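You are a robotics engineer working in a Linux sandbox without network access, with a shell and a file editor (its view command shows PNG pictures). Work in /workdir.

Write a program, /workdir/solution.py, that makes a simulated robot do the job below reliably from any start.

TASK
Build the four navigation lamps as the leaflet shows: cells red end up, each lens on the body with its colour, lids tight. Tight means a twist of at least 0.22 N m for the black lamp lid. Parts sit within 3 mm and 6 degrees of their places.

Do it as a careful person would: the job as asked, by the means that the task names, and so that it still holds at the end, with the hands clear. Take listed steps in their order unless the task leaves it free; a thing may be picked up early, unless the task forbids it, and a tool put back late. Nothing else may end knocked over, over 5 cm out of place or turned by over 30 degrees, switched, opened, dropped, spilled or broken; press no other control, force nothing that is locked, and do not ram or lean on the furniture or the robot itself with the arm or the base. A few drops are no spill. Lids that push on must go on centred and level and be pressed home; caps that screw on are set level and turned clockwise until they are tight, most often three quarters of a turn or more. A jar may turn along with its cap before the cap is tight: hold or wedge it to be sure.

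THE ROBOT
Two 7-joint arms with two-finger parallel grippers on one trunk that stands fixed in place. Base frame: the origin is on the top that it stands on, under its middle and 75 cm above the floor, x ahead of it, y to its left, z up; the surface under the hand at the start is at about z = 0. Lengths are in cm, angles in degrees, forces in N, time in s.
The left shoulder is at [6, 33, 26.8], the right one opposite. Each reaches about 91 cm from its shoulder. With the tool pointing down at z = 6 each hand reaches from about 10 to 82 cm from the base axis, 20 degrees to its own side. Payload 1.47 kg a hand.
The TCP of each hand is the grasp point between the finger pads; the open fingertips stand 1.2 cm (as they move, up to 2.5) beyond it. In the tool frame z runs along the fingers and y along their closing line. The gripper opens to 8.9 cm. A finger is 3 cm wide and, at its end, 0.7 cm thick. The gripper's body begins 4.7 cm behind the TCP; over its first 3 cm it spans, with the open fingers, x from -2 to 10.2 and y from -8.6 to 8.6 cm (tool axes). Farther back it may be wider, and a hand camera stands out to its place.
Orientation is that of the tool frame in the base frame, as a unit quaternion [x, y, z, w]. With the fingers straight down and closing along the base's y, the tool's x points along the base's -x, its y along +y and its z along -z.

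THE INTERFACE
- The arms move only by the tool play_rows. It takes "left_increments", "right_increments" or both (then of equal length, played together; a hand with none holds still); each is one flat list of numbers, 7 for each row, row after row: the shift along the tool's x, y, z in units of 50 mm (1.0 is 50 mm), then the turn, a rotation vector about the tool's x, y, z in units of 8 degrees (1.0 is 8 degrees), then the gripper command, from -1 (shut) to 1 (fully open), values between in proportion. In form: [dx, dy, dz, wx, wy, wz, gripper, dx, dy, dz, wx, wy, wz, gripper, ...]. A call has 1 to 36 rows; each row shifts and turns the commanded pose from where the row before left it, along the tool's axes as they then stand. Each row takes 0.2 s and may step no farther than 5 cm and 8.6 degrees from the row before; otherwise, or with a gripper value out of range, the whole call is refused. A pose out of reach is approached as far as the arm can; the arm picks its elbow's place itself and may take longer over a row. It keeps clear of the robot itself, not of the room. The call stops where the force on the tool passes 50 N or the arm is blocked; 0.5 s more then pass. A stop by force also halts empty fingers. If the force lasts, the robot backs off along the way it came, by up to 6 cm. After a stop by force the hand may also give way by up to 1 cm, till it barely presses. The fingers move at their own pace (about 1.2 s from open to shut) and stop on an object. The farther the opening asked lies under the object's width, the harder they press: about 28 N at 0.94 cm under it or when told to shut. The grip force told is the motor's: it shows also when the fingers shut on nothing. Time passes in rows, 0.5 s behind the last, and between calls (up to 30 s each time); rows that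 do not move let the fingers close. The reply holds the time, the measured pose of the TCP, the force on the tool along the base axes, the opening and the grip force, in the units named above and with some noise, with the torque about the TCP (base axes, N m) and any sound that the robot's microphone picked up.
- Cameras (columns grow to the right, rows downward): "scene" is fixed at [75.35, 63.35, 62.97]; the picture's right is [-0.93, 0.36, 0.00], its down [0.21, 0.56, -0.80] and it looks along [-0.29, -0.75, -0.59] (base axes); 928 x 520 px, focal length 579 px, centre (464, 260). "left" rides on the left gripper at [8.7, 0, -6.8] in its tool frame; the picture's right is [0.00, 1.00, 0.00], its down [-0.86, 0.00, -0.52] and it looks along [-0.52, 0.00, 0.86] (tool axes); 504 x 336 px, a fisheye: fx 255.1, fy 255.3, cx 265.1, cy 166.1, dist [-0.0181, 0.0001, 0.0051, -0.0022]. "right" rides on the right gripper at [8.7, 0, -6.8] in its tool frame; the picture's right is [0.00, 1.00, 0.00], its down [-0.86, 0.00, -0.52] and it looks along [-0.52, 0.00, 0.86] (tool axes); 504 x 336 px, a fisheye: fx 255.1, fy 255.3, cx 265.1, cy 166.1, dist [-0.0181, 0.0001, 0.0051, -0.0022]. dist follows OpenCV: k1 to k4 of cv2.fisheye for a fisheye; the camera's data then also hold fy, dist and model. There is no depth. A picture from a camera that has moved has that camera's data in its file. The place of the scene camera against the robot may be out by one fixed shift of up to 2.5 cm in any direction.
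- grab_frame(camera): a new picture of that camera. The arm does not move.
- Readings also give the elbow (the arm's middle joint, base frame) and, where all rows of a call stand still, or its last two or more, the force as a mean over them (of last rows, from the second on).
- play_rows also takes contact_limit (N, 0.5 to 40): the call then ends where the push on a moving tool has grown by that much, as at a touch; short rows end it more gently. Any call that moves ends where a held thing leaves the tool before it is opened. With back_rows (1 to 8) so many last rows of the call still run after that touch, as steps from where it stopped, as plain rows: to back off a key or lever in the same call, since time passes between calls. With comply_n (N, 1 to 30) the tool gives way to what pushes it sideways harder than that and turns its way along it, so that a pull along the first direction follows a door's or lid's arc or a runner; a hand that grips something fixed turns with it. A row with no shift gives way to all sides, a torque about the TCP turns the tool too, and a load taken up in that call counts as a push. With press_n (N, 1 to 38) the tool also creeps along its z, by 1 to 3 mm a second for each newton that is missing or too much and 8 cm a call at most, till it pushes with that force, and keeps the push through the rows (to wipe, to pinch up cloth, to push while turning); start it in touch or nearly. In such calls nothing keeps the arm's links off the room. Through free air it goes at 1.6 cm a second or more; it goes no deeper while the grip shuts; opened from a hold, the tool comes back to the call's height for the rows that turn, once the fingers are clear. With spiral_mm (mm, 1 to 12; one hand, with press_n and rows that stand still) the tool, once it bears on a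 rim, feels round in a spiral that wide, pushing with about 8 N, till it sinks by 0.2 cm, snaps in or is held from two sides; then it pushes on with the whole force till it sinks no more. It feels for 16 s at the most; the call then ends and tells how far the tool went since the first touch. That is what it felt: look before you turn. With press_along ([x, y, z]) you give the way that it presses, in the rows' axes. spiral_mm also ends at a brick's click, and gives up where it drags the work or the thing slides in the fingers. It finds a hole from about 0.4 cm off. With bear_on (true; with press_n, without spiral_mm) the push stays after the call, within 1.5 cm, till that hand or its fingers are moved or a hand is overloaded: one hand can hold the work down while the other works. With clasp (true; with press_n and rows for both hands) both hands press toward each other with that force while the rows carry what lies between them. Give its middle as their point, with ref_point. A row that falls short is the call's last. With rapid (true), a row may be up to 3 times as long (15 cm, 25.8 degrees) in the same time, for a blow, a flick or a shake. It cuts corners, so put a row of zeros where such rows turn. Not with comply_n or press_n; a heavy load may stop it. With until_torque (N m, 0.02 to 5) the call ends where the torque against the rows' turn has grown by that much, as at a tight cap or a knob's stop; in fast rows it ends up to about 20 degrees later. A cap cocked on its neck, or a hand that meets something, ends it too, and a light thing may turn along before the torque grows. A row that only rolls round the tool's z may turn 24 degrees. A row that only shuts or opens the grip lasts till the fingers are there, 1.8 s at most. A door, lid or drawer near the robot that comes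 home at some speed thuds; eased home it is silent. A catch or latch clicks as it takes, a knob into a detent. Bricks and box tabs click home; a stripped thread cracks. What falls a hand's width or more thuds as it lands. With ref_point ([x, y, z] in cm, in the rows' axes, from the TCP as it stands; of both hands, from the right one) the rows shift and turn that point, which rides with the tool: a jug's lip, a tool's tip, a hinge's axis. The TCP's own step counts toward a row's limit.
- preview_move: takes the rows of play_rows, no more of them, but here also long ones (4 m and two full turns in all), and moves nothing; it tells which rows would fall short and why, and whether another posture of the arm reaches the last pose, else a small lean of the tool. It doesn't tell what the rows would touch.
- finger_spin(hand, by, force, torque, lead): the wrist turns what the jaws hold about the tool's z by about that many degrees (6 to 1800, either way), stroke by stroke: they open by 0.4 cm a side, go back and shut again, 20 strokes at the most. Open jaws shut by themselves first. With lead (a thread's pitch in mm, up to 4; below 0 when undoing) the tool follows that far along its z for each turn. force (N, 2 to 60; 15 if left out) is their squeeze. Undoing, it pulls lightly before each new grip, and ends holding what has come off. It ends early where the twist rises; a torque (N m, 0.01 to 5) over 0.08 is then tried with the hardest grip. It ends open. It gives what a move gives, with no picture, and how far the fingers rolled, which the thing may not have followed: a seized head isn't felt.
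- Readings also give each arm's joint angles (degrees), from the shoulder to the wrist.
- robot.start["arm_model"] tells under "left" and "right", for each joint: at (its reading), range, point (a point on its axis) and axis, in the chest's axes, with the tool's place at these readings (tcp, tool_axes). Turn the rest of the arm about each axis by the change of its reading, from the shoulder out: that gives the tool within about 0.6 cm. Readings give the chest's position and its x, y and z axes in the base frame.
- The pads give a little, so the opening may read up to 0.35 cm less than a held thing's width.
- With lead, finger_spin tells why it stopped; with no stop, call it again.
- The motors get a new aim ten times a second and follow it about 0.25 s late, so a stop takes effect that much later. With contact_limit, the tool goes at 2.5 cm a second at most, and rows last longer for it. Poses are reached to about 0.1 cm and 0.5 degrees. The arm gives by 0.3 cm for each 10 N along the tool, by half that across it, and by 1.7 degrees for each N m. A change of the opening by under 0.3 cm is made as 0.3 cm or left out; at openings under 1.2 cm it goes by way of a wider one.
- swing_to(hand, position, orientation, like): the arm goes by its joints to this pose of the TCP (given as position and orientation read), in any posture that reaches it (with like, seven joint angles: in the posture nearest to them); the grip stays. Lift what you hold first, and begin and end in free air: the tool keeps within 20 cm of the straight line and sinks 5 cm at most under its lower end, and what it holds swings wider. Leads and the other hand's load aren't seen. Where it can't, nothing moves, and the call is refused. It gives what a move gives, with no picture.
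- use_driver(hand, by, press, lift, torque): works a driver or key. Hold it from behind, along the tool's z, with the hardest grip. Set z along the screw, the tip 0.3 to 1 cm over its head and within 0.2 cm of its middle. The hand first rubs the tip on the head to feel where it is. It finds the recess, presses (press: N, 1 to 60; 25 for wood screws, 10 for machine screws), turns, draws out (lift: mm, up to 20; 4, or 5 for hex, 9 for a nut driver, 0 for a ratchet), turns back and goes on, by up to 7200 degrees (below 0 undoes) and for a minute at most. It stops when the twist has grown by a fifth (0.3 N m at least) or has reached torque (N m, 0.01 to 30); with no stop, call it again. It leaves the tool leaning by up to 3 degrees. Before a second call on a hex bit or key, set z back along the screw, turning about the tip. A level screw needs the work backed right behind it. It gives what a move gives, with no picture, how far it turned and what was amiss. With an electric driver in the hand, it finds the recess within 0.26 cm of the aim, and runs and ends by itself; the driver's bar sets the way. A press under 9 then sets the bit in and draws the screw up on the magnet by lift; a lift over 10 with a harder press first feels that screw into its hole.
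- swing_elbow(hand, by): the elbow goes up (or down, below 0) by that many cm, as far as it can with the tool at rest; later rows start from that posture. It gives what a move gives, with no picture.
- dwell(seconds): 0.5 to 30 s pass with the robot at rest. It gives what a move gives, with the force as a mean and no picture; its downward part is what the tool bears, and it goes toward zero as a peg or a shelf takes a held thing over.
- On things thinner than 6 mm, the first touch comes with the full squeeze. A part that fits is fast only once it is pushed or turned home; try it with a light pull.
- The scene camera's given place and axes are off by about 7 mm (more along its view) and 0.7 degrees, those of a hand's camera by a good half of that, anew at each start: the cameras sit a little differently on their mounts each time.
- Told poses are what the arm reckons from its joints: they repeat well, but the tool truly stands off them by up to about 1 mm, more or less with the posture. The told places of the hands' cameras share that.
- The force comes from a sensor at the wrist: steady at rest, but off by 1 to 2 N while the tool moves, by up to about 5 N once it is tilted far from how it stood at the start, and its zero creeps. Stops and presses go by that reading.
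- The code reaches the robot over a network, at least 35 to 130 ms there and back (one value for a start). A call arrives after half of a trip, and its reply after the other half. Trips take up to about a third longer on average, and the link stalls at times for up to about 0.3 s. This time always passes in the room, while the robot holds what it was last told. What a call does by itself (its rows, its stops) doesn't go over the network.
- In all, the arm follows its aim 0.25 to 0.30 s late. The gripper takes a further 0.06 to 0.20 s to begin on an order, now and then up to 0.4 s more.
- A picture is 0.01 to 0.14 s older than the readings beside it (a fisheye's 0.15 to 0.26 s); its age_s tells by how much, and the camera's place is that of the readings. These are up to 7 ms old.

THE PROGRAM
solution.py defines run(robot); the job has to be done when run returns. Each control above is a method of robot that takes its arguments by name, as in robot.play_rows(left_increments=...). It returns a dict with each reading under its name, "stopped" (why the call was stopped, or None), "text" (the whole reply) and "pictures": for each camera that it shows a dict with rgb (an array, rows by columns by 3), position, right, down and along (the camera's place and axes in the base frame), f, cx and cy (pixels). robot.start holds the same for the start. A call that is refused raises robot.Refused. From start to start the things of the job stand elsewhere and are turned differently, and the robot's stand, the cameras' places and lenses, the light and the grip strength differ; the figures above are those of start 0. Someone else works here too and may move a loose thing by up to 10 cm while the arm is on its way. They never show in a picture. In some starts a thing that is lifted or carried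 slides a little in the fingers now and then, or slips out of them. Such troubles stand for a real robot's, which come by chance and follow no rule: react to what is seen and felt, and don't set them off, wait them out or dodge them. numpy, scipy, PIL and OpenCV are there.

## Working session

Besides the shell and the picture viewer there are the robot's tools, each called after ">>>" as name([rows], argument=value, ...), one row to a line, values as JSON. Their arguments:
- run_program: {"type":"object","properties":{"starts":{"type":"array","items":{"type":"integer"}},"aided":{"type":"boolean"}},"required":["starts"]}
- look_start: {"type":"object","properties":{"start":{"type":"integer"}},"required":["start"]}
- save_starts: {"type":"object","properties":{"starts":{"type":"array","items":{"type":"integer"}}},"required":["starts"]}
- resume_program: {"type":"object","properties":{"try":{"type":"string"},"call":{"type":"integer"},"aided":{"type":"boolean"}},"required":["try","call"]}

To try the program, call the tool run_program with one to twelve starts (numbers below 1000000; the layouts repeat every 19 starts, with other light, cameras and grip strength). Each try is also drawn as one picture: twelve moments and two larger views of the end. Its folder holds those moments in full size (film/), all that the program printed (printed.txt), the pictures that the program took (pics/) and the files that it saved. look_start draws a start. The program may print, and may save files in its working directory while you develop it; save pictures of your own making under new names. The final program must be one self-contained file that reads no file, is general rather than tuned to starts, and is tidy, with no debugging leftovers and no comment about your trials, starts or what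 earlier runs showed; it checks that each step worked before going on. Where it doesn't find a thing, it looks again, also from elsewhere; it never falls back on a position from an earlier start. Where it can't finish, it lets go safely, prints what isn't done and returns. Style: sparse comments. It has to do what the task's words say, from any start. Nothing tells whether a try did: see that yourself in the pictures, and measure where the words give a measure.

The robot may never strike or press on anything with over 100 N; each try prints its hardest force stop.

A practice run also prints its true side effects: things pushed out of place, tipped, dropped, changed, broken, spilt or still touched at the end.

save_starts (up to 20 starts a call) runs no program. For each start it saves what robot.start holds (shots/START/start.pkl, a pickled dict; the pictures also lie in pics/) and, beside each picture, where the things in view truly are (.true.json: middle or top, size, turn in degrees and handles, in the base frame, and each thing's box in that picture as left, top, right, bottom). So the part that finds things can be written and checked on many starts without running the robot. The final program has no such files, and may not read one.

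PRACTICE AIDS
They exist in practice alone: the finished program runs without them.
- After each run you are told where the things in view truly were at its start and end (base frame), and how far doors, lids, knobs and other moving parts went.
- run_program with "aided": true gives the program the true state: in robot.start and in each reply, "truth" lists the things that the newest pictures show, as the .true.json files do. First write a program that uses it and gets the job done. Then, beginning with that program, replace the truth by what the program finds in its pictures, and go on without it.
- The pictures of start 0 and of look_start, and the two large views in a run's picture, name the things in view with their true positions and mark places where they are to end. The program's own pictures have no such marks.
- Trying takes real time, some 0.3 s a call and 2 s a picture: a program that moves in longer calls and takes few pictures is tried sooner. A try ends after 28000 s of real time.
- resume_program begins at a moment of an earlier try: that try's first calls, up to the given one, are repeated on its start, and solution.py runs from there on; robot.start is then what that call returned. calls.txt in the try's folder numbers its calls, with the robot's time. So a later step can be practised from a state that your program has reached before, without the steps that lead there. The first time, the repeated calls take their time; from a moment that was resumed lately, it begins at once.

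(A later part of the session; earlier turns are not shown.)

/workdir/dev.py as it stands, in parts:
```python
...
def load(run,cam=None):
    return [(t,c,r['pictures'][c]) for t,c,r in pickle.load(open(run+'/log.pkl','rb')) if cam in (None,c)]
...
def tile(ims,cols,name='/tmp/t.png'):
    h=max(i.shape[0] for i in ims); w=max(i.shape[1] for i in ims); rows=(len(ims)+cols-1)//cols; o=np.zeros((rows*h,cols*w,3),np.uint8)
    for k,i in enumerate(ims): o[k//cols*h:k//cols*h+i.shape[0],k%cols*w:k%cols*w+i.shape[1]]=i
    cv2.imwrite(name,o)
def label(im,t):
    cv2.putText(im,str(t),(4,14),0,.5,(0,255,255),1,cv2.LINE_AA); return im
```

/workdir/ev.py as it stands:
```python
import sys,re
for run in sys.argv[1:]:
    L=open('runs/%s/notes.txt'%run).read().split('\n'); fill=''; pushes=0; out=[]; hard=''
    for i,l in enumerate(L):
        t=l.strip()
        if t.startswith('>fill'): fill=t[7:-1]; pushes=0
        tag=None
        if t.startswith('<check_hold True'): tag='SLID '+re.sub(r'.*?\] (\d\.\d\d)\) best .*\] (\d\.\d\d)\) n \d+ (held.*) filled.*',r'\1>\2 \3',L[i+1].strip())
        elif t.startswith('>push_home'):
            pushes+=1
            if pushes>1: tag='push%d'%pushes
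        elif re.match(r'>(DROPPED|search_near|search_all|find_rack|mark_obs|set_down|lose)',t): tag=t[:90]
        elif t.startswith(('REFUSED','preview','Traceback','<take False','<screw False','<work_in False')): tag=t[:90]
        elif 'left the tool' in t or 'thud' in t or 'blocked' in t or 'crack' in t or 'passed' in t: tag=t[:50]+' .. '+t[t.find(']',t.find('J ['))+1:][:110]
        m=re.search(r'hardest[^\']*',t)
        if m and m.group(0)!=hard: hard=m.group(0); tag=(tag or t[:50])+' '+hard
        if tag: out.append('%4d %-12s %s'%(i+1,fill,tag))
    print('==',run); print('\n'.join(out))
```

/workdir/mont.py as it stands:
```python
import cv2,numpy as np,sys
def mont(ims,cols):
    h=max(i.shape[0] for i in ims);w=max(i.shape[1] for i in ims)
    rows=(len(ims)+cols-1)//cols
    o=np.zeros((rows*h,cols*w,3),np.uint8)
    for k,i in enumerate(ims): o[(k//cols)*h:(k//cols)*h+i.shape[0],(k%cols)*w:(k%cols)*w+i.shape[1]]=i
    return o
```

>>> run_program(starts=[210,211,212,213,214,215,216,217,218,220,225,219], aided=true)

```text
start 210: the program ran to its end; ended at 877 s after 495 calls; force stops 0; side effects: none; picture: runs/027_start210/film.png
truly, at the start (base frame, cm): lamp rack middle [58.2, 2.8, 5.5], turned 94.0 degrees; blue cell middle [60.0, -31.5, 3.4], turned 90.0 degrees; blue cell middle [60.0, -26.5, 3.4], turned 90.0 degrees; blue cell middle [60.0, -21.5, 3.4], turned 90.0 degrees; blue cell middle [62.9, -13.2, 3.4], turned -131.0 degrees; blue cell middle [55.0, -31.5, 3.4], turned 90.0 degrees; blue cell middle [55.0, -26.5, 3.4], turned 90.0 degrees; blue cell middle [55.0, -21.5, 3.4], turned 90.0 degrees; blue cell middle [49.0, -13.0, 3.4], turned 95.0 degrees; white led ring middle [49.2, -29.0, 1.6],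 turned 90.0 degrees; white led ring middle [49.2, -19.0, 1.6], turned 90.0 degrees; white led ring middle [34.6, -24.7, 0.7], turned -30.0 degrees; white led ring middle [42.7, -19.0, 1.6], turned 90.0 degrees; yellow lens middle [51.5, 30.0, 3.2], turned 90.0 degrees; white lens middle [41.0, 21.3, 3.2], turned -6.0 degrees; red lens middle [34.4, 28.9, 2.3], turned -98.0 degrees
truly, at the end (base frame, cm): lamp rack middle [58.1, 2.8, 5.5], turned 94.0 degrees; yellow lens middle [53.1, -3.5, 7.5], turned 60.0 degrees; white lens middle [52.3, 8.5, 7.5], turned -19.0 degrees; red lens middle [63.1, -2.8, 7.5], turned -26.0 degrees; green lens middle [62.2, 9.2, 7.5], turned 160.0 degrees; black lamp lid middle [62.2, 9.1, 10.7], turned 148.0 degrees; black lamp lid middle [53.1, -3.6, 10.7], turned -164.0 degrees; black lamp lid middle [52.2, 8.4, 10.7], turned -4.0 degrees; black lamp lid middle [63.0, -2.8, 10.7], turned 179.0 degrees; lens board middle [52.5, 30.0, 0.5], turned 90.0 degrees; cell board middle [52.5, -24.0, 1.3], turned 90.0 degrees; plug tester hood middle [18.2, 80.0, 12.7], turned to -0.0 degrees (shut 0.0, open 100.0); lamp leaflet middle [24.5, 2.5, 13.3], turned 90.0 degrees
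truly, parts that move: plug tester hood turns from 0 (shut) to 100 (open) degrees: -0 at the start, -0 to -0 on the way, -0 at the end
All four lamps are built.
filled 20 {'take': 21, 'search_near': 1, 'search_all': 0, 'find_rack': 1, 'lose': 0, 'set_down': 0, 'push_home': 21} slid 2 left 1 swings 11 cpu 22

start 211: the program ran to its end; ended at 867 s after 469 calls; force stops 0; side effects: none; picture: runs/027_start211/film.png
truly, at the start (base frame, cm): lamp rack middle [55.0, -3.2, 5.5], turned 89.0 degrees; blue cell middle [60.0, -36.5, 3.4], turned 90.0 degrees; blue cell middle [60.0, -31.5, 3.4], turned 90.0 degrees; blue cell middle [60.0, -26.5, 3.4], turned 90.0 degrees; blue cell middle [60.0, -21.5, 3.4], turned 90.0 degrees; blue cell middle [55.0, -36.5, 3.4], turned 90.0 degrees; blue cell middle [55.0, -31.5, 3.4], turned 90.0 degrees; blue cell middle [55.0, -26.5, 3.4], turned 90.0 degrees; blue cell middle [55.0, -21.5, 3.4], turned 90.0 degrees; white led ring middle [49.2, -34.0, 1.6], turned 90.0 degrees; white led ring middle [49.2, -24.0, 1.6], turned 90.0 degrees; white led ring middle [33.4, -40.1, 0.7], turned -14.0 degrees; white led ring middle [38.4, -18.5, 1.2], turned -23.0 degrees; yellow lens middle [51.5, 25.0, 3.2], turned 90.0 degrees; white lens middle [43.0, 16.2, 3.2], turned 90.0 degrees; red lens middle [43.0, 25.0, 3.2], turned 90.0 degrees
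truly, at the end (base frame, cm): lamp rack middle [55.0, -3.2, 5.5], turned 89.0 degrees; yellow lens middle [49.3, -9.0, 7.5], turned 60.0 degrees; white lens middle [49.5, 2.9, 7.5], turned 90.0 degrees; red lens middle [59.3, -9.3, 7.5], turned 165.0 degrees; green lens middle [59.6, 2.7, 7.5], turned -135.0 degrees; black lamp lid middle [59.6, 2.7, 10.7], turned -135.0 degrees; black lamp lid middle [49.6, 2.9, 10.7], turned 156.0 degrees; black lamp lid middle [59.3, -9.3, 10.7], turned 141.0 degrees; black lamp lid middle [49.3, -9.1, 10.7], turned 165.0 degrees; spark plug block middle [42.6, 64.5, 1.5], turned 0.0 degrees; cell board middle [52.5, -29.0, 1.3], turned 90.0 degrees; lens board middle [52.5, 25.0, 0.5], turned 90.0 degrees; plug tester hood middle [18.2, 75.0, 12.7], turned to -0.0 degrees (shut 0.0, open 100.0); spark plug tester test key middle [26.6, 77.2, 5.0], slid to -0.0 (shut 0.0, open 0.2); lamp leaflet middle [24.8, -4.6, 13.3], turned 90.0 degrees; spark plug tester middle [20.5, 75.0, 6.8], turned 90.0 degrees
truly, parts that move: plug tester hood turns from 0 (shut) to 100 (open) degrees: -0 at the start, -0 to -0 on the way, -0 at the end; spark plug tester test key slides from 0 (shut) to 2 (open) mm: -0 at the start, -0 to -0 on the way, -0 at the end
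All four lamps are built.
filled 20 {'take': 20, 'search_near': 0, 'search_all': 0, 'find_rack': 0, 'lose': 0, 'set_down': 0, 'push_home': 20} slid 1 left 0 swings 10 cpu 21

start 212: the program ran to its end; ended at 907 s after 488 calls; force stops 0; side effects: none; picture: runs/027_start212/film.png
truly, at the start (base frame, cm): lamp rack middle [52.8, -1.8, 5.5], turned 88.0 degrees; blue cell middle [55.0, -36.5, 3.4], turned 90.0 degrees; blue cell middle [55.0, -31.5, 3.4], turned 90.0 degrees; blue cell middle [55.0, -26.5, 3.4], turned 90.0 degrees; blue cell middle [55.0, -21.5, 3.4], turned 90.0 degrees; blue cell middle [50.0, -36.5, 3.4], turned 90.0 degrees; blue cell middle [50.0, -31.5, 3.4], turned 90.0 degrees; blue cell middle [50.0, -26.5, 3.4], turned 90.0 degrees; blue cell middle [50.0, -21.5, 3.4], turned 90.0 degrees; white led ring middle [44.2, -34.0, 1.6], turned 90.0 degrees; white led ring middle [43.4, -19.5, 1.6], turned 73.0 degrees; white led ring middle [28.9, -36.4, 0.7], turned -84.0 degrees; white led ring middle [33.6, -20.6, 1.3], turned 65.0 degrees; yellow lens middle [46.5, 25.0, 3.2], turned 90.0 degrees; white lens middle [38.0, 16.2, 3.2], turned 90.0 degrees; red lens middle [25.3, 25.5, 2.3], turned -120.0 degrees
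truly, at the end (base frame, cm): lamp rack middle [52.7, -1.7, 5.5], turned 88.0 degrees; yellow lens middle [47.0, -7.5, 7.5], turned 57.0 degrees; white lens middle [47.4, 4.4, 7.5], turned 90.0 degrees; red lens middle [57.1, -7.8, 7.5], turned -63.0 degrees; green lens middle [57.4, 4.1, 7.5], turned 90.0 degrees; black lamp lid middle [47.0, -7.6, 10.7], turned 172.0 degrees; black lamp lid middle [47.4, 4.4, 10.7], turned 163.0 degrees; black lamp lid middle [57.4, 4.1, 10.7], turned -167.0 degrees; black lamp lid middle [57.0, -7.9, 10.7], turned 170.0 degrees; cell board middle [47.5, -29.0, 1.3], turned 90.0 degrees; spark plug block middle [37.6, 64.5, 1.5], turned 0.0 degrees; lens board middle [47.5, 25.0, 0.5], turned 90.0 degrees; plug tester hood middle [13.2, 75.0, 12.7], turned to -0.0 degrees (shut 0.0, open 100.0); spark plug tester test key middle [21.6, 77.2, 5.0], slid to -0.0 (shut 0.0, open 0.2); spark plug tester middle [15.5, 75.0, 6.8], turned 90.0 degrees
truly, parts that move: plug tester hood turns from 0 (shut) to 100 (open) degrees: -0 at the start, -0 to -0 on the way, -0 at the end; spark plug tester test key slides from 0 (shut) to 2 (open) mm: -0 at the start, -0 to -0 on the way, -0 at the end
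All four lamps are built.
filled 20 {'take': 21, 'search_near': 1, 'search_all': 0, 'find_rack': 0, 'lose': 1, 'set_down': 0, 'push_home': 21} slid 1 left 0 swings 13 cpu 21

start 213: the program ran to its end; ended at 861 s after 472 calls; force stops 0; side effects: none; picture: runs/027_start213/film.png
truly, at the start (base frame, cm): lamp rack middle [56.7, -2.5, 5.5], turned 88.0 degrees; blue cell middle [69.6, -33.0, 2.5], turned 88.0 degrees; blue cell middle [70.6, -28.2, 2.5], turned 76.0 degrees; blue cell middle [66.5, -24.4, 2.5], turned -45.0 degrees; blue cell middle [59.5, -21.9, 3.4], turned 90.0 degrees; blue cell middle [54.5, -36.8, 3.4], turned 90.0 degrees; blue cell middle [54.5, -31.8, 3.4], turned 90.0 degrees; blue cell middle [54.5, -26.8, 3.4], turned 90.0 degrees; blue cell middle [54.5, -21.8, 3.4], turned 90.0 degrees; white led ring middle [48.7, -34.3, 1.6], turned 90.0 degrees; white led ring middle [49.5, -21.1, 1.6], turned 99.0 degrees; white led ring middle [30.8, -28.3, 0.7], turned 57.0 degrees; white led ring middle [42.0, -21.2, 1.6], turned 17.0 degrees; yellow lens middle [51.0, 24.7, 3.2], turned 90.0 degrees; white lens middle [42.5, 15.9, 3.2], turned 90.0 degrees; red lens middle [42.5, 24.7, 3.2], turned 90.0 degrees
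truly, at the end (base frame, cm): lamp rack middle [56.6, -2.5, 5.5], turned 88.0 degrees; yellow lens middle [50.9, -8.2, 7.5], turned 59.0 degrees; white lens middle [51.4, 3.7, 7.5], turned 90.0 degrees; red lens middle [60.9, -8.7, 7.5], turned 180.0 degrees; green lens middle [61.4, 3.3, 7.5], turned 75.0 degrees; black lamp lid middle [60.9, -8.7, 10.7], turned 161.0 degrees; black lamp lid middle [50.9, -8.3, 10.7], turned 164.0 degrees; black lamp lid middle [61.4, 3.3, 10.7], turned -85.0 degrees; black lamp lid middle [51.4, 3.7, 10.7], turned 155.0 degrees; spark plug block middle [42.6, 64.5, 1.5], turned 0.0 degrees; cell board middle [52.0, -29.3, 1.3], turned 90.0 degrees; lens board middle [52.0, 24.7, 0.5], turned 90.0 degrees; plug tester hood middle [18.2, 75.0, 12.7], turned to -0.0 degrees (shut 0.0, open 100.0); spark plug tester test key middle [26.6, 77.2, 5.0], slid to -0.0 (shut 0.0, open 0.2); spark plug tester middle [20.5, 75.0, 6.8], turned 90.0 degrees; lamp leaflet middle [26.3, 1.7, 13.3], turned 91.0 degrees
truly, parts that move: plug tester hood turns from 0 (shut) to 100 (open) degrees: -0 at the start, -0 to -0 on the way, -0 at the end; spark plug tester test key slides from 0 (shut) to 2 (open) mm: -0 at the start, -0 to -0 on the way, -0 at the end
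All four lamps are built.
filled 20 {'take': 20, 'search_near': 0, 'search_all': 0, 'find_rack': 0, 'lose': 0, 'set_down': 0, 'push_home': 22} slid 0 left 0 swings 7 cpu 21

start 214: the program ran to its end; ended at 847 s after 473 calls; force stops 0; side effects: none; picture: runs/027_start214/film.png
truly, at the start (base frame, cm): lamp rack middle [57.6, 7.2, 5.5], turned -177.0 degrees; blue cell middle [69.7, -17.6, 2.5], turned -164.0 degrees; blue cell middle [60.0, -21.5, 3.4], turned 90.0 degrees; blue cell middle [66.6, -18.8, 2.5], turned -79.0 degrees; blue cell middle [60.0, -11.5, 3.4], turned 90.0 degrees; blue cell middle [55.0, -26.5, 3.4], turned 90.0 degrees; blue cell middle [55.0, -21.5, 3.4], turned 90.0 degrees; blue cell middle [55.0, -16.5, 3.4], turned 90.0 degrees; blue cell middle [55.0, -11.5, 3.4], turned 90.0 degrees; white led ring middle [49.2, -24.0, 1.6], turned 90.0 degrees; white led ring middle [49.2, -10.8, 1.6], turned 141.0 degrees; white led ring middle [42.7, -24.0, 1.6], turned 90.0 degrees; white led ring middle [33.8, -25.8, 0.7], turned 80.0 degrees; yellow lens middle [51.5, 35.0, 3.2], turned 90.0 degrees; white lens middle [40.1, 24.2, 3.2], turned 77.0 degrees; red lens middle [20.8, 35.5, 2.3], turned -58.0 degrees
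truly, at the end (base frame, cm): lamp rack middle [57.6, 7.2, 5.5], turned -177.0 degrees; yellow lens middle [63.9, 2.0, 7.5], turned 60.0 degrees; white lens middle [51.9, 1.4, 7.5], turned 61.0 degrees; red lens middle [63.4, 11.9, 7.5], turned -28.0 degrees; green lens middle [51.4, 11.4, 7.5], turned 75.0 degrees; black lamp lid middle [51.4, 11.4, 10.7], turned 162.0 degrees; black lamp lid middle [51.9, 1.4, 10.7], turned 150.0 degrees; black lamp lid middle [63.3, 12.0, 10.7], turned 175.0 degrees; black lamp lid middle [63.8, 2.0, 10.7], turned 168.0 degrees; lens board middle [52.5, 35.0, 0.5], turned 90.0 degrees; lamp leaflet middle [24.2, 7.1, 13.3], turned 89.0 degrees; used spark plug middle [39.0, 74.5, 4.5], turned 0.0 degrees; cell board middle [52.5, -19.0, 1.3], turned 90.0 degrees; used spark plug middle [42.6, 74.5, 4.5], turned 0.0 degrees; spark plug block middle [42.6, 74.5, 1.5], turned 0.0 degrees; trolling motor tiller middle [34.4, -81.3, 5.6], turned to -35.0 degrees (shut -35.0, open 35.0)
truly, parts that move: trolling motor tiller turns from -35 (shut) to 35 (open) degrees: -35 at the start, -35 to -35 on the way, -35 at the end
All four lamps are built.
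filled 20 {'take': 20, 'search_near': 0, 'search_all': 0, 'find_rack': 0, 'lose': 0, 'set_down': 0, 'push_home': 22} slid 0 left 0 swings 10 cpu 22

start 215: the program ran to its end; ended at 865 s after 488 calls; force stops 0; side effects: none; picture: runs/027_start215/film.png
truly, at the start (base frame, cm): lamp rack middle [56.5, 3.2, 5.5], turned 92.0 degrees; blue cell middle [60.0, -31.5, 3.4], turned 90.0 degrees; blue cell middle [60.0, -26.5, 3.4], turned 90.0 degrees; blue cell middle [69.4, -21.8, 2.5], turned -153.0 degrees; blue cell middle [60.0, -16.5, 3.4], turned 90.0 degrees; blue cell middle [55.0, -31.5, 3.4], turned 90.0 degrees; blue cell middle [55.0, -26.5, 3.4], turned 90.0 degrees; blue cell middle [55.0, -21.5, 3.4], turned 90.0 degrees; blue cell middle [55.0, -16.5, 3.4], turned 90.0 degrees; white led ring middle [49.2, -29.0, 1.6], turned 90.0 degrees; white led ring middle [49.2, -19.0, 1.6], turned 90.0 degrees; white led ring middle [34.1, -30.9, 0.7], turned -3.0 degrees; white led ring middle [40.2, -12.8, 1.6], turned 85.0 degrees; yellow lens middle [51.5, 30.0, 3.2], turned 90.0 degrees; white lens middle [43.0, 21.2, 3.2], turned 90.0 degrees; red lens middle [43.0, 30.0, 3.2], turned 90.0 degrees
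truly, at the end (base frame, cm): lamp rack middle [56.5, 3.3, 5.5], turned 92.0 degrees; yellow lens middle [51.1, -2.9, 7.5], turned 60.0 degrees; white lens middle [50.8, 9.1, 7.5], turned 75.0 degrees; red lens middle [61.2, -2.5, 7.5], turned 60.0 degrees; green lens middle [60.8, 9.4, 7.5], turned 75.0 degrees; black lamp lid middle [50.8, 9.1, 10.7], turned 154.0 degrees; black lamp lid middle [51.2, -2.9, 10.7], turned 147.0 degrees; black lamp lid middle [61.2, -2.6, 10.7], turned 174.0 degrees; black lamp lid middle [60.8, 9.4, 10.7], turned -180.0 degrees; lens board middle [52.5, 30.0, 0.5], turned 90.0 degrees; used spark plug middle [39.0, 69.5, 4.5], turned 0.0 degrees; used spark plug middle [42.6, 69.5, 4.5], turned 0.0 degrees; cell board middle [52.5, -24.0, 1.3], turned 90.0 degrees; spark plug block middle [42.6, 69.5, 1.5], turned 0.0 degrees; lamp leaflet middle [26.1, -4.8, 13.3], turned 90.0 degrees; plug tester hood middle [18.2, 80.0, 12.7], turned to -0.0 degrees (shut 0.0, open 100.0)
truly, parts that move: plug tester hood turns from 0 (shut) to 100 (open) degrees: -0 at the start, -0 to -0 on the way, -0 at the end
All four lamps are built.
filled 20 {'take': 21, 'search_near': 0, 'search_all': 0, 'find_rack': 0, 'lose': 0, 'set_down': 1, 'push_home': 21} slid 1 left 0 swings 10 cpu 22

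start 216: the program ran to its end; ended at 904 s after 504 calls; force stops 0; side effects: none; picture: runs/027_start216/film.png
truly, at the start (base frame, cm): lamp rack middle [57.2, -7.3, 5.5], turned 90.0 degrees; blue cell middle [60.0, -41.5, 3.4], turned 90.0 degrees; blue cell middle [60.0, -36.5, 3.4], turned 90.0 degrees; blue cell middle [60.0, -31.5, 3.4], turned 90.0 degrees; blue cell middle [60.0, -26.5, 3.4], turned 90.0 degrees; blue cell middle [55.0, -41.5, 3.4], turned 90.0 degrees; blue cell middle [55.0, -36.5, 3.4], turned 90.0 degrees; blue cell middle [55.0, -31.5, 3.4], turned 90.0 degrees; blue cell middle [58.1, -22.4, 3.4], turned 85.0 degrees; white led ring middle [49.2, -39.0, 1.6], turned 90.0 degrees; white led ring middle [49.2, -29.0, 1.6], turned 90.0 degrees; white led ring middle [42.7, -39.0, 1.6], turned 90.0 degrees; white led ring middle [38.4, -27.1, 1.2], turned -36.0 degrees; yellow lens middle [51.5, 20.0, 3.2], turned 90.0 degrees; white lens middle [40.3, 13.6, 3.2], turned 176.0 degrees; red lens middle [27.5, 28.5, 2.3], turned 53.0 degrees
truly, at the end (base frame, cm): lamp rack middle [57.2, -7.3, 5.5], turned 90.0 degrees; yellow lens middle [51.8, -13.3, 7.5], turned 60.0 degrees; white lens middle [51.7, -1.2, 7.5], turned -180.0 degrees; red lens middle [61.8, -13.3, 7.5], turned -112.0 degrees; green lens middle [61.8, -1.4, 7.5], turned 90.0 degrees; black lamp lid middle [61.7, -13.3, 10.7], turned 166.0 degrees; black lamp lid middle [61.7, -1.3, 10.7], turned 174.0 degrees; black lamp lid middle [51.7, -13.3, 10.7], turned 126.0 degrees; black lamp lid middle [51.7, -1.3, 10.7], turned 158.0 degrees; spark plug block middle [42.6, 59.5, 1.5], turned 0.0 degrees; plug tester hood middle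 [18.2, 70.0, 12.7], turned to -0.0 degrees (shut 0.0, open 100.0); cell board middle [52.4, -34.1, 1.3], turned 90.0 degrees; spark plug tester test key middle [26.6, 72.2, 5.0], slid to -0.0 (shut 0.0, open 0.2); spark plug tester middle [20.5, 70.0, 6.8], turned 90.0 degrees; lamp leaflet middle [24.5, -7.5, 13.3], turned 90.0 degrees; lens board middle [52.5, 20.0, 0.5], turned 90.0 degrees
truly, parts that move: plug tester hood turns from 0 (shut) to 100 (open) degrees: -0 at the start, -0 to -0 on the way, -0 at the end; spark plug tester test key slides from 0 (shut) to 2 (open) mm: -0 at the start, -0 to -0 on the way, -0 at the end
All four lamps are built.
filled 20 {'take': 22, 'search_near': 1, 'search_all': 0, 'find_rack': 0, 'lose': 1, 'set_down': 1, 'push_home': 22} slid 1 left 0 swings 10 cpu 22

start 217: the program ran to its end; ended at 977 s after 535 calls; force stops 0; side effects: none; picture: runs/027_start217/film.png
truly, at the start (base frame, cm): lamp rack middle [60.9, -1.8, 5.5], turned 87.0 degrees; blue cell middle [60.0, -36.5, 3.4], turned 90.0 degrees; blue cell middle [60.0, -31.5, 3.4], turned 90.0 degrees; blue cell middle [60.0, -26.5, 3.4], turned 90.0 degrees; blue cell middle [60.0, -21.5, 3.4], turned 90.0 degrees; blue cell middle [55.0, -36.5, 3.4], turned 90.0 degrees; blue cell middle [55.0, -31.5, 3.4], turned 90.0 degrees; blue cell middle [55.0, -26.5, 3.4], turned 90.0 degrees; blue cell middle [55.0, -21.5, 3.4], turned 90.0 degrees; white led ring middle [49.2, -34.0, 1.6], turned 90.0 degrees; white led ring middle [49.1, -22.2, 1.6], turned -139.0 degrees; white led ring middle [41.7, -17.5, 1.6], turned 29.0 degrees; white led ring middle [42.7, -24.0, 1.6], turned 90.0 degrees; yellow lens middle [51.5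, 25.0, 3.2], turned 90.0 degrees; white lens middle [38.9, 12.1, 2.8], turned -44.0 degrees; red lens middle [43.0, 25.0, 3.2], turned 90.0 degrees
truly, at the end (base frame, cm): lamp rack middle [60.9, -1.7, 5.5], turned 87.0 degrees; yellow lens middle [55.1, -7.4, 7.5], turned 60.0 degrees; white lens middle [55.6, 4.6, 7.5], turned -103.0 degrees; red lens middle [65.1, -7.9, 7.5], turned 180.0 degrees; green lens middle [65.6, 4.0, 7.5], turned 75.0 degrees; black lamp lid middle [65.1, -7.9, 10.7], turned 143.0 degrees; black lamp lid middle [55.1, -7.4, 10.7], turned 101.0 degrees; black lamp lid middle [55.7, 4.6, 10.7], turned -164.0 degrees; black lamp lid middle [65.7, 4.1, 10.7], turned -175.0 degrees; spark plug block middle [42.6, 64.5, 1.5], turned 0.0 degrees; cell board middle [52.5, -29.0, 1.3], turned 90.0 degrees; lens board middle [52.5, 25.0, 0.5], turned 90.0 degrees; plug tester hood middle [18.2, 75.0, 12.7], turned to -0.0 degrees (shut 0.0, open 100.0); spark plug tester test key middle [26.6, 77.2, 5.0], slid to -0.0 (shut 0.0, open 0.2); spark plug tester middle [20.5, 75.0, 6.8], turned 90.0 degrees; lamp leaflet middle [24.5, -2.5, 13.3], turned 90.0 degrees
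truly, parts that move: plug tester hood turns from 0 (shut) to 100 (open) degrees: -0 at the start, -0 to -0 on the way, -0 at the end; spark plug tester test key slides from 0 (shut) to 2 (open) mm: -0 at the start, -0 to -0 on the way, -0 at the end
All four lamps are built.
filled 20 {'take': 24, 'search_near': 1, 'search_all': 0, 'find_rack': 0, 'lose': 1, 'set_down': 3, 'push_home': 20} slid 2 left 0 swings 12 cpu 24

start 218: the program ran to its end; ended at 898 s after 479 calls; force stops 0; side effects: none; picture: runs/027_start218/film.png
truly, at the start (base frame, cm): lamp rack middle [54.5, -2.7, 5.5], turned 86.0 degrees; blue cell middle [70.7, -32.5, 2.5], turned -94.0 degrees; blue cell middle [60.0, -31.5, 3.4], turned 90.0 degrees; blue cell middle [60.0, -26.5, 3.4], turned 90.0 degrees; blue cell middle [60.0, -21.5, 3.4], turned 90.0 degrees; blue cell middle [55.0, -36.5, 3.4], turned 90.0 degrees; blue cell middle [55.0, -31.5, 3.4], turned 90.0 degrees; blue cell middle [55.0, -26.5, 3.4], turned 90.0 degrees; blue cell middle [49.6, -18.5, 3.4], turned 26.0 degrees; white led ring middle [49.2, -34.0, 1.6], turned 90.0 degrees; white led ring middle [49.2, -24.0, 1.6], turned 90.0 degrees; white led ring middle [38.8, -16.8, 1.3], turned -43.0 degrees; white led ring middle [33.8, -29.6, 0.7], turned -74.0 degrees; yellow lens middle [51.5, 25.0, 3.2], turned 90.0 degrees; white lens middle [40.2, 15.5, 3.2], turned 91.0 degrees; red lens middle [33.4, 26.2, 2.3], turned -27.0 degrees
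truly, at the end (base frame, cm): lamp rack middle [54.5, -2.7, 5.5], turned 86.0 degrees; yellow lens middle [48.6, -8.3, 7.5], turned 60.0 degrees; white lens middle [49.4, 3.7, 7.5], turned 92.0 degrees; red lens middle [58.5, -8.9, 7.5], turned -56.0 degrees; green lens middle [59.4, 3.0, 7.5], turned 75.0 degrees; black lamp lid middle [58.6, -9.0, 10.7], turned 156.0 degrees; black lamp lid middle [49.4, 3.7, 10.7], turned 158.0 degrees; black lamp lid middle [59.4, 3.0, 10.7], turned 180.0 degrees; black lamp lid middle [48.6, -8.3, 10.7], turned 154.0 degrees; used spark plug middle [39.0, 64.5, 4.5], turned 0.0 degrees; used spark plug middle [42.6, 64.5, 4.5], turned 0.0 degrees; spark plug block middle [42.6, 64.5, 1.5], turned 0.0 degrees; cell board middle [52.5, -29.0, 1.3], turned 90.0 degrees; lens board middle [52.5, 25.0, 0.5], turned 90.0 degrees; plug tester hood middle [18.2, 75.0, 12.7], turned to -0.0 degrees (shut 0.0, open 100.0); spark plug tester test key middle [26.6, 77.2, 5.0], slid to -0.0 (shut 0.0, open 0.2)
truly, parts that move: plug tester hood turns from 0 (shut) to 100 (open) degrees: -0 at the start, -0 to -0 on the way, -0 at the end; spark plug tester test key slides from 0 (shut) to 2 (open) mm: -0 at the start, -0 to -0 on the way, -0 at the end
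All four lamps are built.
filled 20 {'take': 23, 'search_near': 0, 'search_all': 0, 'find_rack': 0, 'lose': 0, 'set_down': 0, 'push_home': 20} slid 0 left 0 swings 8 cpu 22

start 220: the program ran to its end; ended at 899 s after 495 calls; force stops 0; side effects: none; picture: runs/027_start220/film.png
truly, at the start (base frame, cm): lamp rack middle [50.5, 2.3, 5.5], turned 89.0 degrees; blue cell middle [64.1, -29.5, 2.5], turned 125.0 degrees; blue cell middle [55.0, -26.5, 3.4], turned 90.0 degrees; blue cell middle [55.0, -21.5, 3.4], turned 90.0 degrees; blue cell middle [55.0, -16.5, 3.4], turned 90.0 degrees; blue cell middle [50.0, -31.5, 3.4], turned 90.0 degrees; blue cell middle [50.0, -26.5, 3.4], turned 90.0 degrees; blue cell middle [50.0, -21.5, 3.4], turned 90.0 degrees; blue cell middle [50.0, -16.5, 3.4], turned 90.0 degrees; white led ring middle [44.2, -29.0, 1.6], turned 90.0 degrees; white led ring middle [44.2, -19.0, 1.6], turned 90.0 degrees; white led ring middle [29.9, -34.2, 0.7], turned -30.0 degrees; white led ring middle [26.4, -27.2, 0.7], turned 42.0 degrees; yellow lens middle [46.5, 30.0, 3.2], turned 90.0 degrees; white lens middle [33.2, 18.1, 2.8], turned 146.0 degrees; red lens middle [38.0, 30.0, 3.2], turned 90.0 degrees
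truly, at the end (base frame, cm): lamp rack middle [50.4, 2.3, 5.5], turned 89.0 degrees; yellow lens middle [44.9, -3.6, 7.5], turned 45.0 degrees; white lens middle [45.0, 8.4, 7.5], turned 131.0 degrees; red lens middle [54.9, -3.6, 7.5], turned 60.0 degrees; green lens middle [54.9, 8.3, 7.5], turned 75.0 degrees; black lamp lid middle [45.0, 8.4, 10.7], turned 161.0 degrees; black lamp lid middle [55.0, 8.3, 10.7], turned 149.0 degrees; black lamp lid middle [54.9, -3.7, 10.7], turned -178.0 degrees; black lamp lid middle [44.9, -3.6, 10.7], turned 168.0 degrees; lens board middle [47.5, 30.0, 0.5], turned 90.0 degrees; used spark plug middle [34.0, 69.5, 4.5], turned 0.0 degrees; cell board middle [47.5, -24.0, 1.3], turned 90.0 degrees; used spark plug middle [37.6, 69.5, 4.5], turned 0.0 degrees; spark plug block middle [37.6, 69.5, 1.5], turned 0.0 degrees; plug tester hood middle [13.2, 80.0, 12.7], turned to -0.0 degrees (shut 0.0, open 100.0); lamp leaflet middle [20.7, 2.8, 13.3], turned 87.0 degrees
truly, parts that move: plug tester hood turns from 0 (shut) to 100 (open) degrees: -0 at the start, -0 to -0 on the way, -0 at the end
All four lamps are built.
filled 20 {'take': 22, 'search_near': 0, 'search_all': 0, 'find_rack': 0, 'lose': 0, 'set_down': 0, 'push_home': 22} slid 0 left 0 swings 16 cpu 22

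start 225: the program ran to its end; ended at 895 s after 488 calls; force stops 0; side effects: none; picture: runs/027_start225/film.png
truly, at the start (base frame, cm): lamp rack middle [51.0, -13.0, 5.5], turned 88.0 degrees; blue cell middle [55.0, -46.5, 3.4], turned 90.0 degrees; blue cell middle [55.0, -41.5, 3.4], turned 90.0 degrees; blue cell middle [55.0, -36.5, 3.4], turned 90.0 degrees; blue cell middle [55.0, -31.5, 3.4], turned 90.0 degrees; blue cell middle [50.0, -46.5, 3.4], turned 90.0 degrees; blue cell middle [50.0, -41.5, 3.4], turned 90.0 degrees; blue cell middle [50.0, -36.5, 3.4], turned 90.0 degrees; blue cell middle [43.1, -27.6, 3.4], turned -139.0 degrees; white led ring middle [44.2, -44.0, 1.6], turned 90.0 degrees; white led ring middle [44.2, -34.0, 1.6], turned 90.0 degrees; white led ring middle [27.7, -41.1, 0.7], turned 54.0 degrees; white led ring middle [31.7, -31.3, 0.7], turned 82.0 degrees; yellow lens middle [46.5, 15.0, 3.2], turned 90.0 degrees; white lens middle [26.4, 21.6, 2.3], turned -108.0 degrees; red lens middle [38.0, 15.0, 3.2], turned 90.0 degrees
truly, at the end (base frame, cm): lamp rack middle [51.0, -13.0, 5.5], turned 88.0 degrees; yellow lens middle [45.3, -18.9, 7.5], turned 60.0 degrees; white lens middle [45.7, -6.7, 7.5], turned -153.0 degrees; red lens middle [55.2, -19.1, 7.5], turned 60.0 degrees; green lens middle [55.6, -7.1, 7.5], turned 90.0 degrees; black lamp lid middle [45.7, -6.8, 10.7], turned 149.0 degrees; black lamp lid middle [45.3, -18.8, 10.7], turned 169.0 degrees; black lamp lid middle [55.3, -19.1, 10.7], turned 78.0 degrees; black lamp lid middle [55.7, -7.1, 10.7], turned 168.0 degrees; used spark plug middle [34.0, 54.5, 4.5], turned 0.0 degrees; used spark plug middle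 [37.6, 54.5, 4.5], turned 0.0 degrees; spark plug block middle [37.6, 54.5, 1.5], turned 0.0 degrees; cell board middle [47.5, -39.0, 1.3], turned 90.0 degrees; plug tester hood middle [13.2, 65.0, 12.7], turned to -0.0 degrees (shut 0.0, open 100.0); spark plug tester test key middle [21.6, 67.2, 5.0], slid to -0.0 (shut 0.0, open 0.2); spark plug tester middle [15.5, 65.0, 6.8], turned 90.0 degrees
truly, parts that move: plug tester hood turns from 0 (shut) to 100 (open) degrees: -0 at the start, -0 to -0 on the way, -0 at the end; spark plug tester test key slides from 0 (shut) to 2 (open) mm: -0 at the start, -0 to -0 on the way, -0 at the end
All four lamps are built.
filled 20 {'take': 20, 'search_near': 0, 'search_all': 0, 'find_rack': 0, 'lose': 0, 'set_down': 0, 'push_home': 20} slid 0 left 0 swings 24 cpu 22

start 219: the program ran to its end; ended at 881 s after 502 calls; force stops 0; side effects: none; picture: runs/027_start219/film.png
truly, at the start (base frame, cm): lamp rack middle [56.0, 7.5, 5.5], turned 90.0 degrees; blue cell middle [60.0, -26.5, 3.4], turned 90.0 degrees; blue cell middle [69.1, -20.7, 2.5], turned -170.0 degrees; blue cell middle [68.6, -16.0, 0.7], turned 88.0 degrees; blue cell middle [60.0, -11.5, 3.4], turned 90.0 degrees; blue cell middle [55.0, -26.5, 3.4], turned 90.0 degrees; blue cell middle [55.0, -21.5, 3.4], turned 90.0 degrees; blue cell middle [55.0, -16.5, 3.4], turned 90.0 degrees; blue cell middle [57.6, -7.8, 3.4], turned 33.0 degrees; white led ring middle [49.2, -24.0, 1.6], turned 90.0 degrees; white led ring middle [48.4, -12.3, 1.6], turned -175.0 degrees; white led ring middle [30.7, -24.2, 0.7], turned 114.0 degrees; white led ring middle [34.1, -18.0, 0.7], turned 89.0 degrees; yellow lens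 middle [51.5, 35.0, 3.2], turned 90.0 degrees; white lens middle [43.0, 26.2, 3.2], turned 90.0 degrees; red lens middle [43.0, 35.0, 3.2], turned 90.0 degrees
truly, at the end (base frame, cm): lamp rack middle [56.0, 7.5, 5.5], turned 90.0 degrees; yellow lens middle [50.5, 1.5, 7.5], turned 60.0 degrees; white lens middle [50.4, 13.6, 7.5], turned 75.0 degrees; red lens middle [60.5, 1.6, 7.5], turned 60.0 degrees; green lens middle [60.5, 13.6, 7.5], turned 159.0 degrees; black lamp lid middle [50.5, 13.5, 10.7], turned 161.0 degrees; black lamp lid middle [50.4, 1.5, 10.7], turned 149.0 degrees; black lamp lid middle [60.5, 13.5, 10.7], turned -112.0 degrees; black lamp lid middle [60.4, 1.5, 10.7], turned 169.0 degrees; lens board middle [52.5, 35.0, 0.5], turned 90.0 degrees; lamp leaflet middle [26.6, 7.8, 13.3], turned 90.0 degrees; used spark plug middle [39.0, 74.5, 4.5], turned 0.0 degrees; cell board middle [52.5, -19.0, 1.3], turned 90.0 degrees; used spark plug middle [42.6, 74.5, 4.5], turned 0.0 degrees; spark plug block middle [42.6, 74.5, 1.5], turned 0.0 degrees; trolling motor tiller middle [34.4, -81.3, 5.6], turned to -35.0 degrees (shut -35.0, open 35.0)
truly, parts that move: trolling motor tiller turns from -35 (shut) to 35 (open) degrees: -35 at the start, -35 to -35 on the way, -35 at the end
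All four lamps are built.
filled 20 {'take': 22, 'search_near': 0, 'search_all': 0, 'find_rack': 0, 'lose': 0, 'set_down': 2, 'push_home': 21} slid 1 left 0 swings 11 cpu 26
```

```bash
cd /workdir; cat > leaf_t.py <<'E'
import sys,glob,pickle,numpy as np,json
for a in sys.argv[1:]:
  for run in sorted(glob.glob('runs/%s_*'%a)):
    g=pickle.load(open(run+'/log.pkl','rb')); last={}; o=[]
    for n,e in enumerate(g):
        for t in e['truth'] or []:
            if t['name'] in ('lamp leaflet','cell board','lens board','lamp rack'):
                v=np.r_[t['centre'][:2],t['yaw']]; p=last.get(t['name'])
                if p is None: last[t['name']]=(v,n,v); continue
                if np.abs(v-p[0])[:2].max()>0.25 or abs((v[2]-p[0][2]+180)%360-180)>1.5: o.append('%s %s@%d->%s@%d(%s)'%(t['name'],p[0].tolist(),p[1],v.tolist(),n,e['tag'])); last[t['name']]=(v,n)
                else: last[t['name']]=(p[0],n)
    if o: print(run[5:],'L%d'%(int(run.split('start')[1])%19),o)
E
python leaf_t.py 027 020 017 025; python ev.py 027_start210 027_start212 027_start216 027_start217 027_start218 027_start220 027_start215| grep -v push2 | cut -c1-150
```

```text
== 027_start210
 568 (lens 0 0)   SLID 0.20>0.54 held red lens[0.23, 0.05, 2.72]/[-0.184, -0.0, -0.983]
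 700 (lens 3 0)   SLID 0.36>0.88 held white lens[-0.05, -0.07, 2.7]/[-0.0, 0.001, -1.0]
 859 (lid 1 0)    #421 l t700 P[52.35, 16.79, 15.83] y-125 l0 err [- ..  stopped in row 6 (left hand): the held thing left the tool; the commanded pos
 861 (lid 1 0)    >search_near (left [52.35, 16.79, 15.83])
 868 (lid 1 0)    >find_rack (left (shot118 shot119 shot120))
== 027_start212
 581 (lens 0 0)   SLID 0.16>0.42 held red lens[0.48, -0.0, 3.63]/[-0.194, -0.001, -0.981]
 846 (lid 1 0)    >lose ((left lid[37.82, 33.84, 1.57]/[-0.009, 0.028, 1.0] P[37.81, 33.89, 3.41] y180 l2 7.
 847 (lid 1 0)    >search_near (left [37.82, 33.84, 1.57])
 856 (lid 1 0)    <take False
== 027_start216
  97 (cell 2 1)   SLID 0.39>0.75 held cell[-0.01, -0.03, 4.78]/[0.001, 0.003, -1.0]
 748 (lid 0 0)    >set_down (left (lid 0 0))
 822 (lid 2 0)    >lose ((left lid[60.11, 20.08, 1.42]/[-0.029, -0.015, 0.999] P[60.05, 20.06, 3.25] y165 l2
 823 (lid 2 0)    >search_near (left [60.11, 20.08, 1.42])
 832 (lid 2 0)    <take False
== 027_start217
  88 (cell 2 1)   >set_down (right (cell 2 1))
 129 (cell 2 1)   SLID 0.25>0.64 held cell[0.0, 0.02, 4.29]/[0.014, 0.001, -1.0]
 762 (lid 0 0)    >set_down (left (lid 0 0))
 843 (lid 2 0)    >lose ((left lid[51.46, 33.97, 1.59]/[0.005, 0.042, 0.999] P[51.47, 34.05, 3.42] y180 l2 7
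 844 (lid 2 0)    >search_near (left [51.46, 33.97, 1.59])
 853 (lid 2 0)    <take False
 938 (lid 1 0)    SLID 0.20>0.75 held lid[0.01, -0.03, 2.29]/[0.003, 0.002, -1.0]
 995 (lid 3 0)    >set_down (left (lid 3 0))
== 027_start218
 431 (ring 0 0)   <take False
 483 (ring 3 0)   <take False
 532 (ring 1 0)   <take False
== 027_start220
 620 (lens 2 0)   <take False
 632 (lens 2 0)   <take False
== 027_start215
  88 (cell 2 1)   >set_down (right (cell 2 1))
 936 (lid 3 0)    SLID 0.35>0.67 held lid[0.14, 0.02, 2.22]/[-0.006, -0.001, -1.0]
```

```bash
cd /workdir && python - <<'E'
import glob,json,pickle
for s in (10,105,11,106,6,101,4,118):
    o=set()
    for f in glob.glob('shots/%d/**/*.true.json'%s,recursive=True):
        j=json.load(open(f)); j=j if isinstance(j,list) else j.get('things',j)
        for t in j:
            if isinstance(t,dict) and 'leaflet' in t.get('name',''): o.add((tuple(t.get('centre') or t.get('middle')),t.get('yaw')))
    print(s,s%19,o)
for run in ('027_start219','017_start10','020_start29','020_start48','027_start220','025_start201','017_start11'):
    g=pickle.load(open('runs/%s/log.pkl'%run,'rb')); print(run,[(n,t['centre'],t['yaw']) for n,e in enumerate(g) for t in e['truth'] or [] if 'leaflet' in t['name']][::6])
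E
sed -n 845,857p runs/027_start212/notes.txt | cut -c1-420; grep -n -B12 ">lose" runs/027_start216/notes.txt | grep -v "#" | cut -c1-160;  grep -n -B12 ">lose" runs/027_start217/notes.txt | grep -v "#" | cut -c1-160; grep -A9 ">lose" runs/027_start21[67]/notes.txt | grep parts | cut -c1-300
```

```text
10 10 set()
105 10 set()
11 11 set()
106 11 set()
6 6 set()
101 6 set()
4 4 set()
118 4 set()
027_start219 []
017_start10 []
020_start29 []
020_start48 []
027_start220 []
025_start201 []
017_start11 []
   fit lid[37.82, 33.81, 1.49]/[-0.018, 0.008, 1.0] 0.55
  >lose ((left lid[37.82, 33.84, 1.57]/[-0.009, 0.028, 1.0] P[37.81, 33.89, 3.41] y180 l2 7.20 0))
   >search_near (left [37.82, 33.84, 1.57])
    #414 l t741 P[37.14, 31.95, 21.96] y71 l0 err [-0.05  0.01 -0.04] w 8.85 F [ 0.   0.1 -0.3] J [34, -35, -28, 146, -17, 66, -90]  
    #415 shot116
    #416 l t745 P[39.74, 33.92, 21.94] y-178 l0 err [-0.08  0.03 -0.06] w 8.85 F [-0.3  0.  -0.5] J [12, -25, -12, 142, -6, 62, 5]  
    #417 shot117
    #418 l t749 P[37.01, 35.71, 21.9] y-68 l0 err [-0.08  0.01 -0.1 ] w 8.85 F [-0.1  0.2 -0.6] J [-9, -31, 4, 147, 2, 64, 104]  
    #419 shot118
parts (lid[46.32, 33.87, 1.53]/[-0.011, 0.035, 0.999] lid[40.32, 24.47, 1.48]/[0.013, -0.028, 1.0]) wanted []
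  <lose False
 <take False
 >take ((left lid[40.32, 24.47, 1.48]/[0.013, -0.028, 1.0] P[40.34, 24.42, 3.32] y165 l2 7.20 0))
811-   rack [56.75 -7.39 -0.02] 89.80 0.93
812-   fits confirm (lid[61.72, -13.41, 10.42]/[0.003, 0.0, 1.0] 0.93) best (lid[61.72, -13.41, 10.42]/[0.003, 0.0, 1.0] 0.93) n 1 held None filled 17
813->fill ((lid 2 0))
815- >take ((left lid[60.11, 20.08, 1.42]/[-0.029, -0.015, 0.999] P[60.05, 20.06, 3.25] y165 l2 7.20 0))
820-  >refine (lid[60.11, 20.08, 1.42]/[-0.029, -0.015, 0.999] (shot114 shot115))
821-   fit lid[60.13, 20.1, 1.64]/[-0.037, -0.04, 0.999] 0.61
822:  >lose ((left lid[60.11, 20.08, 1.42]/[-0.029, -0.015, 0.999] P[60.05, 20.06, 3.25] y165 l2 7.20 0))
834-  >refine (lid[51.46, 33.97, 1.59]/[0.005, 0.042, 0.999] (shot116 shot117))
835-   fit lid[51.42, 33.86, 1.51]/[-0.042, 0.006, 0.999] 0.54
836-   fit lid[51.25, 33.48, 0.75]/[0.005, 0.041, 0.999] 0.38
837-   fit lid[51.41, 33.86, 1.5]/[-0.055, -0.004, 0.998] 0.53
838-   fit lid[51.42, 33.87, 1.53]/[-0.063, -0.013, 0.998] 0.54
839-   fit lid[51.42, 33.87, 1.53]/[-0.058, -0.014, 0.998] 0.54
840-   fit lid[51.41, 33.86, 1.5]/[-0.049, -0.017, 0.999] 0.53
841-   fit lid[51.41, 33.86, 1.5]/[-0.052, -0.0, 0.999] 0.53
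842-   fit lid[51.41, 33.86, 1.5]/[-0.066, 0.008, 0.998] 0.51
843:  >lose ((left lid[51.46, 33.97, 1.59]/[0.005, 0.042, 0.999] P[51.47, 34.05, 3.42] y180 l2 7.20 0))
runs/027_start216/notes.txt-parts (lid[51.62, 28.9, 1.46]/[-0.014, 0.02, 1.0] lid[64.21, 9.53, 1.47]/[-0.004, 0.019, 1.0] lid[59.71, 26.42, 1.46]/[0.011, 0.047, 0.999]) wanted []
runs/027_start217/notes.txt-parts (lid[60.0, 25.14, 1.61]/[-0.002, 0.047, 0.999] lid[66.57, 15.54, 1.52]/[0.295, -0.009, 0.955] lid[43.68, 29.55, 1.55]/[-0.034, -0.047, 0.998]) wanted []
```

```bash
cd /workdir && ls runs/024_start200/film; python - <<'E'
import cv2,glob,numpy as np
from dev import tile,label
ims=[]
for run in ('024_start200','027_start219','027_start220','027_start215'):
    fs=sorted(glob.glob('runs/%s/film/*'%run)); fs=[f for f in fs if 'end' not in f.split('/')[-1]][:12]
    a,b=(cv2.imread(f,0) for f in (fs[0],fs[-1]))
    im=np.dstack([a,b,b]); h,w=a.shape; ims.append(label(cv2.resize(np.ascontiguousarray(im[:int(h*.8),int(w*.25):int(w*.9)]),(620,428)),run))
tile(ims,2)
E
```

```text
00_0s.png
01_40s.png
02_73s.png
03_123s.png
04_180s.png
05_257s.png
06_322s.png
07_443s.png
08_618s.png
09_807s.png
10_897s.png
11_1041s.png
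```

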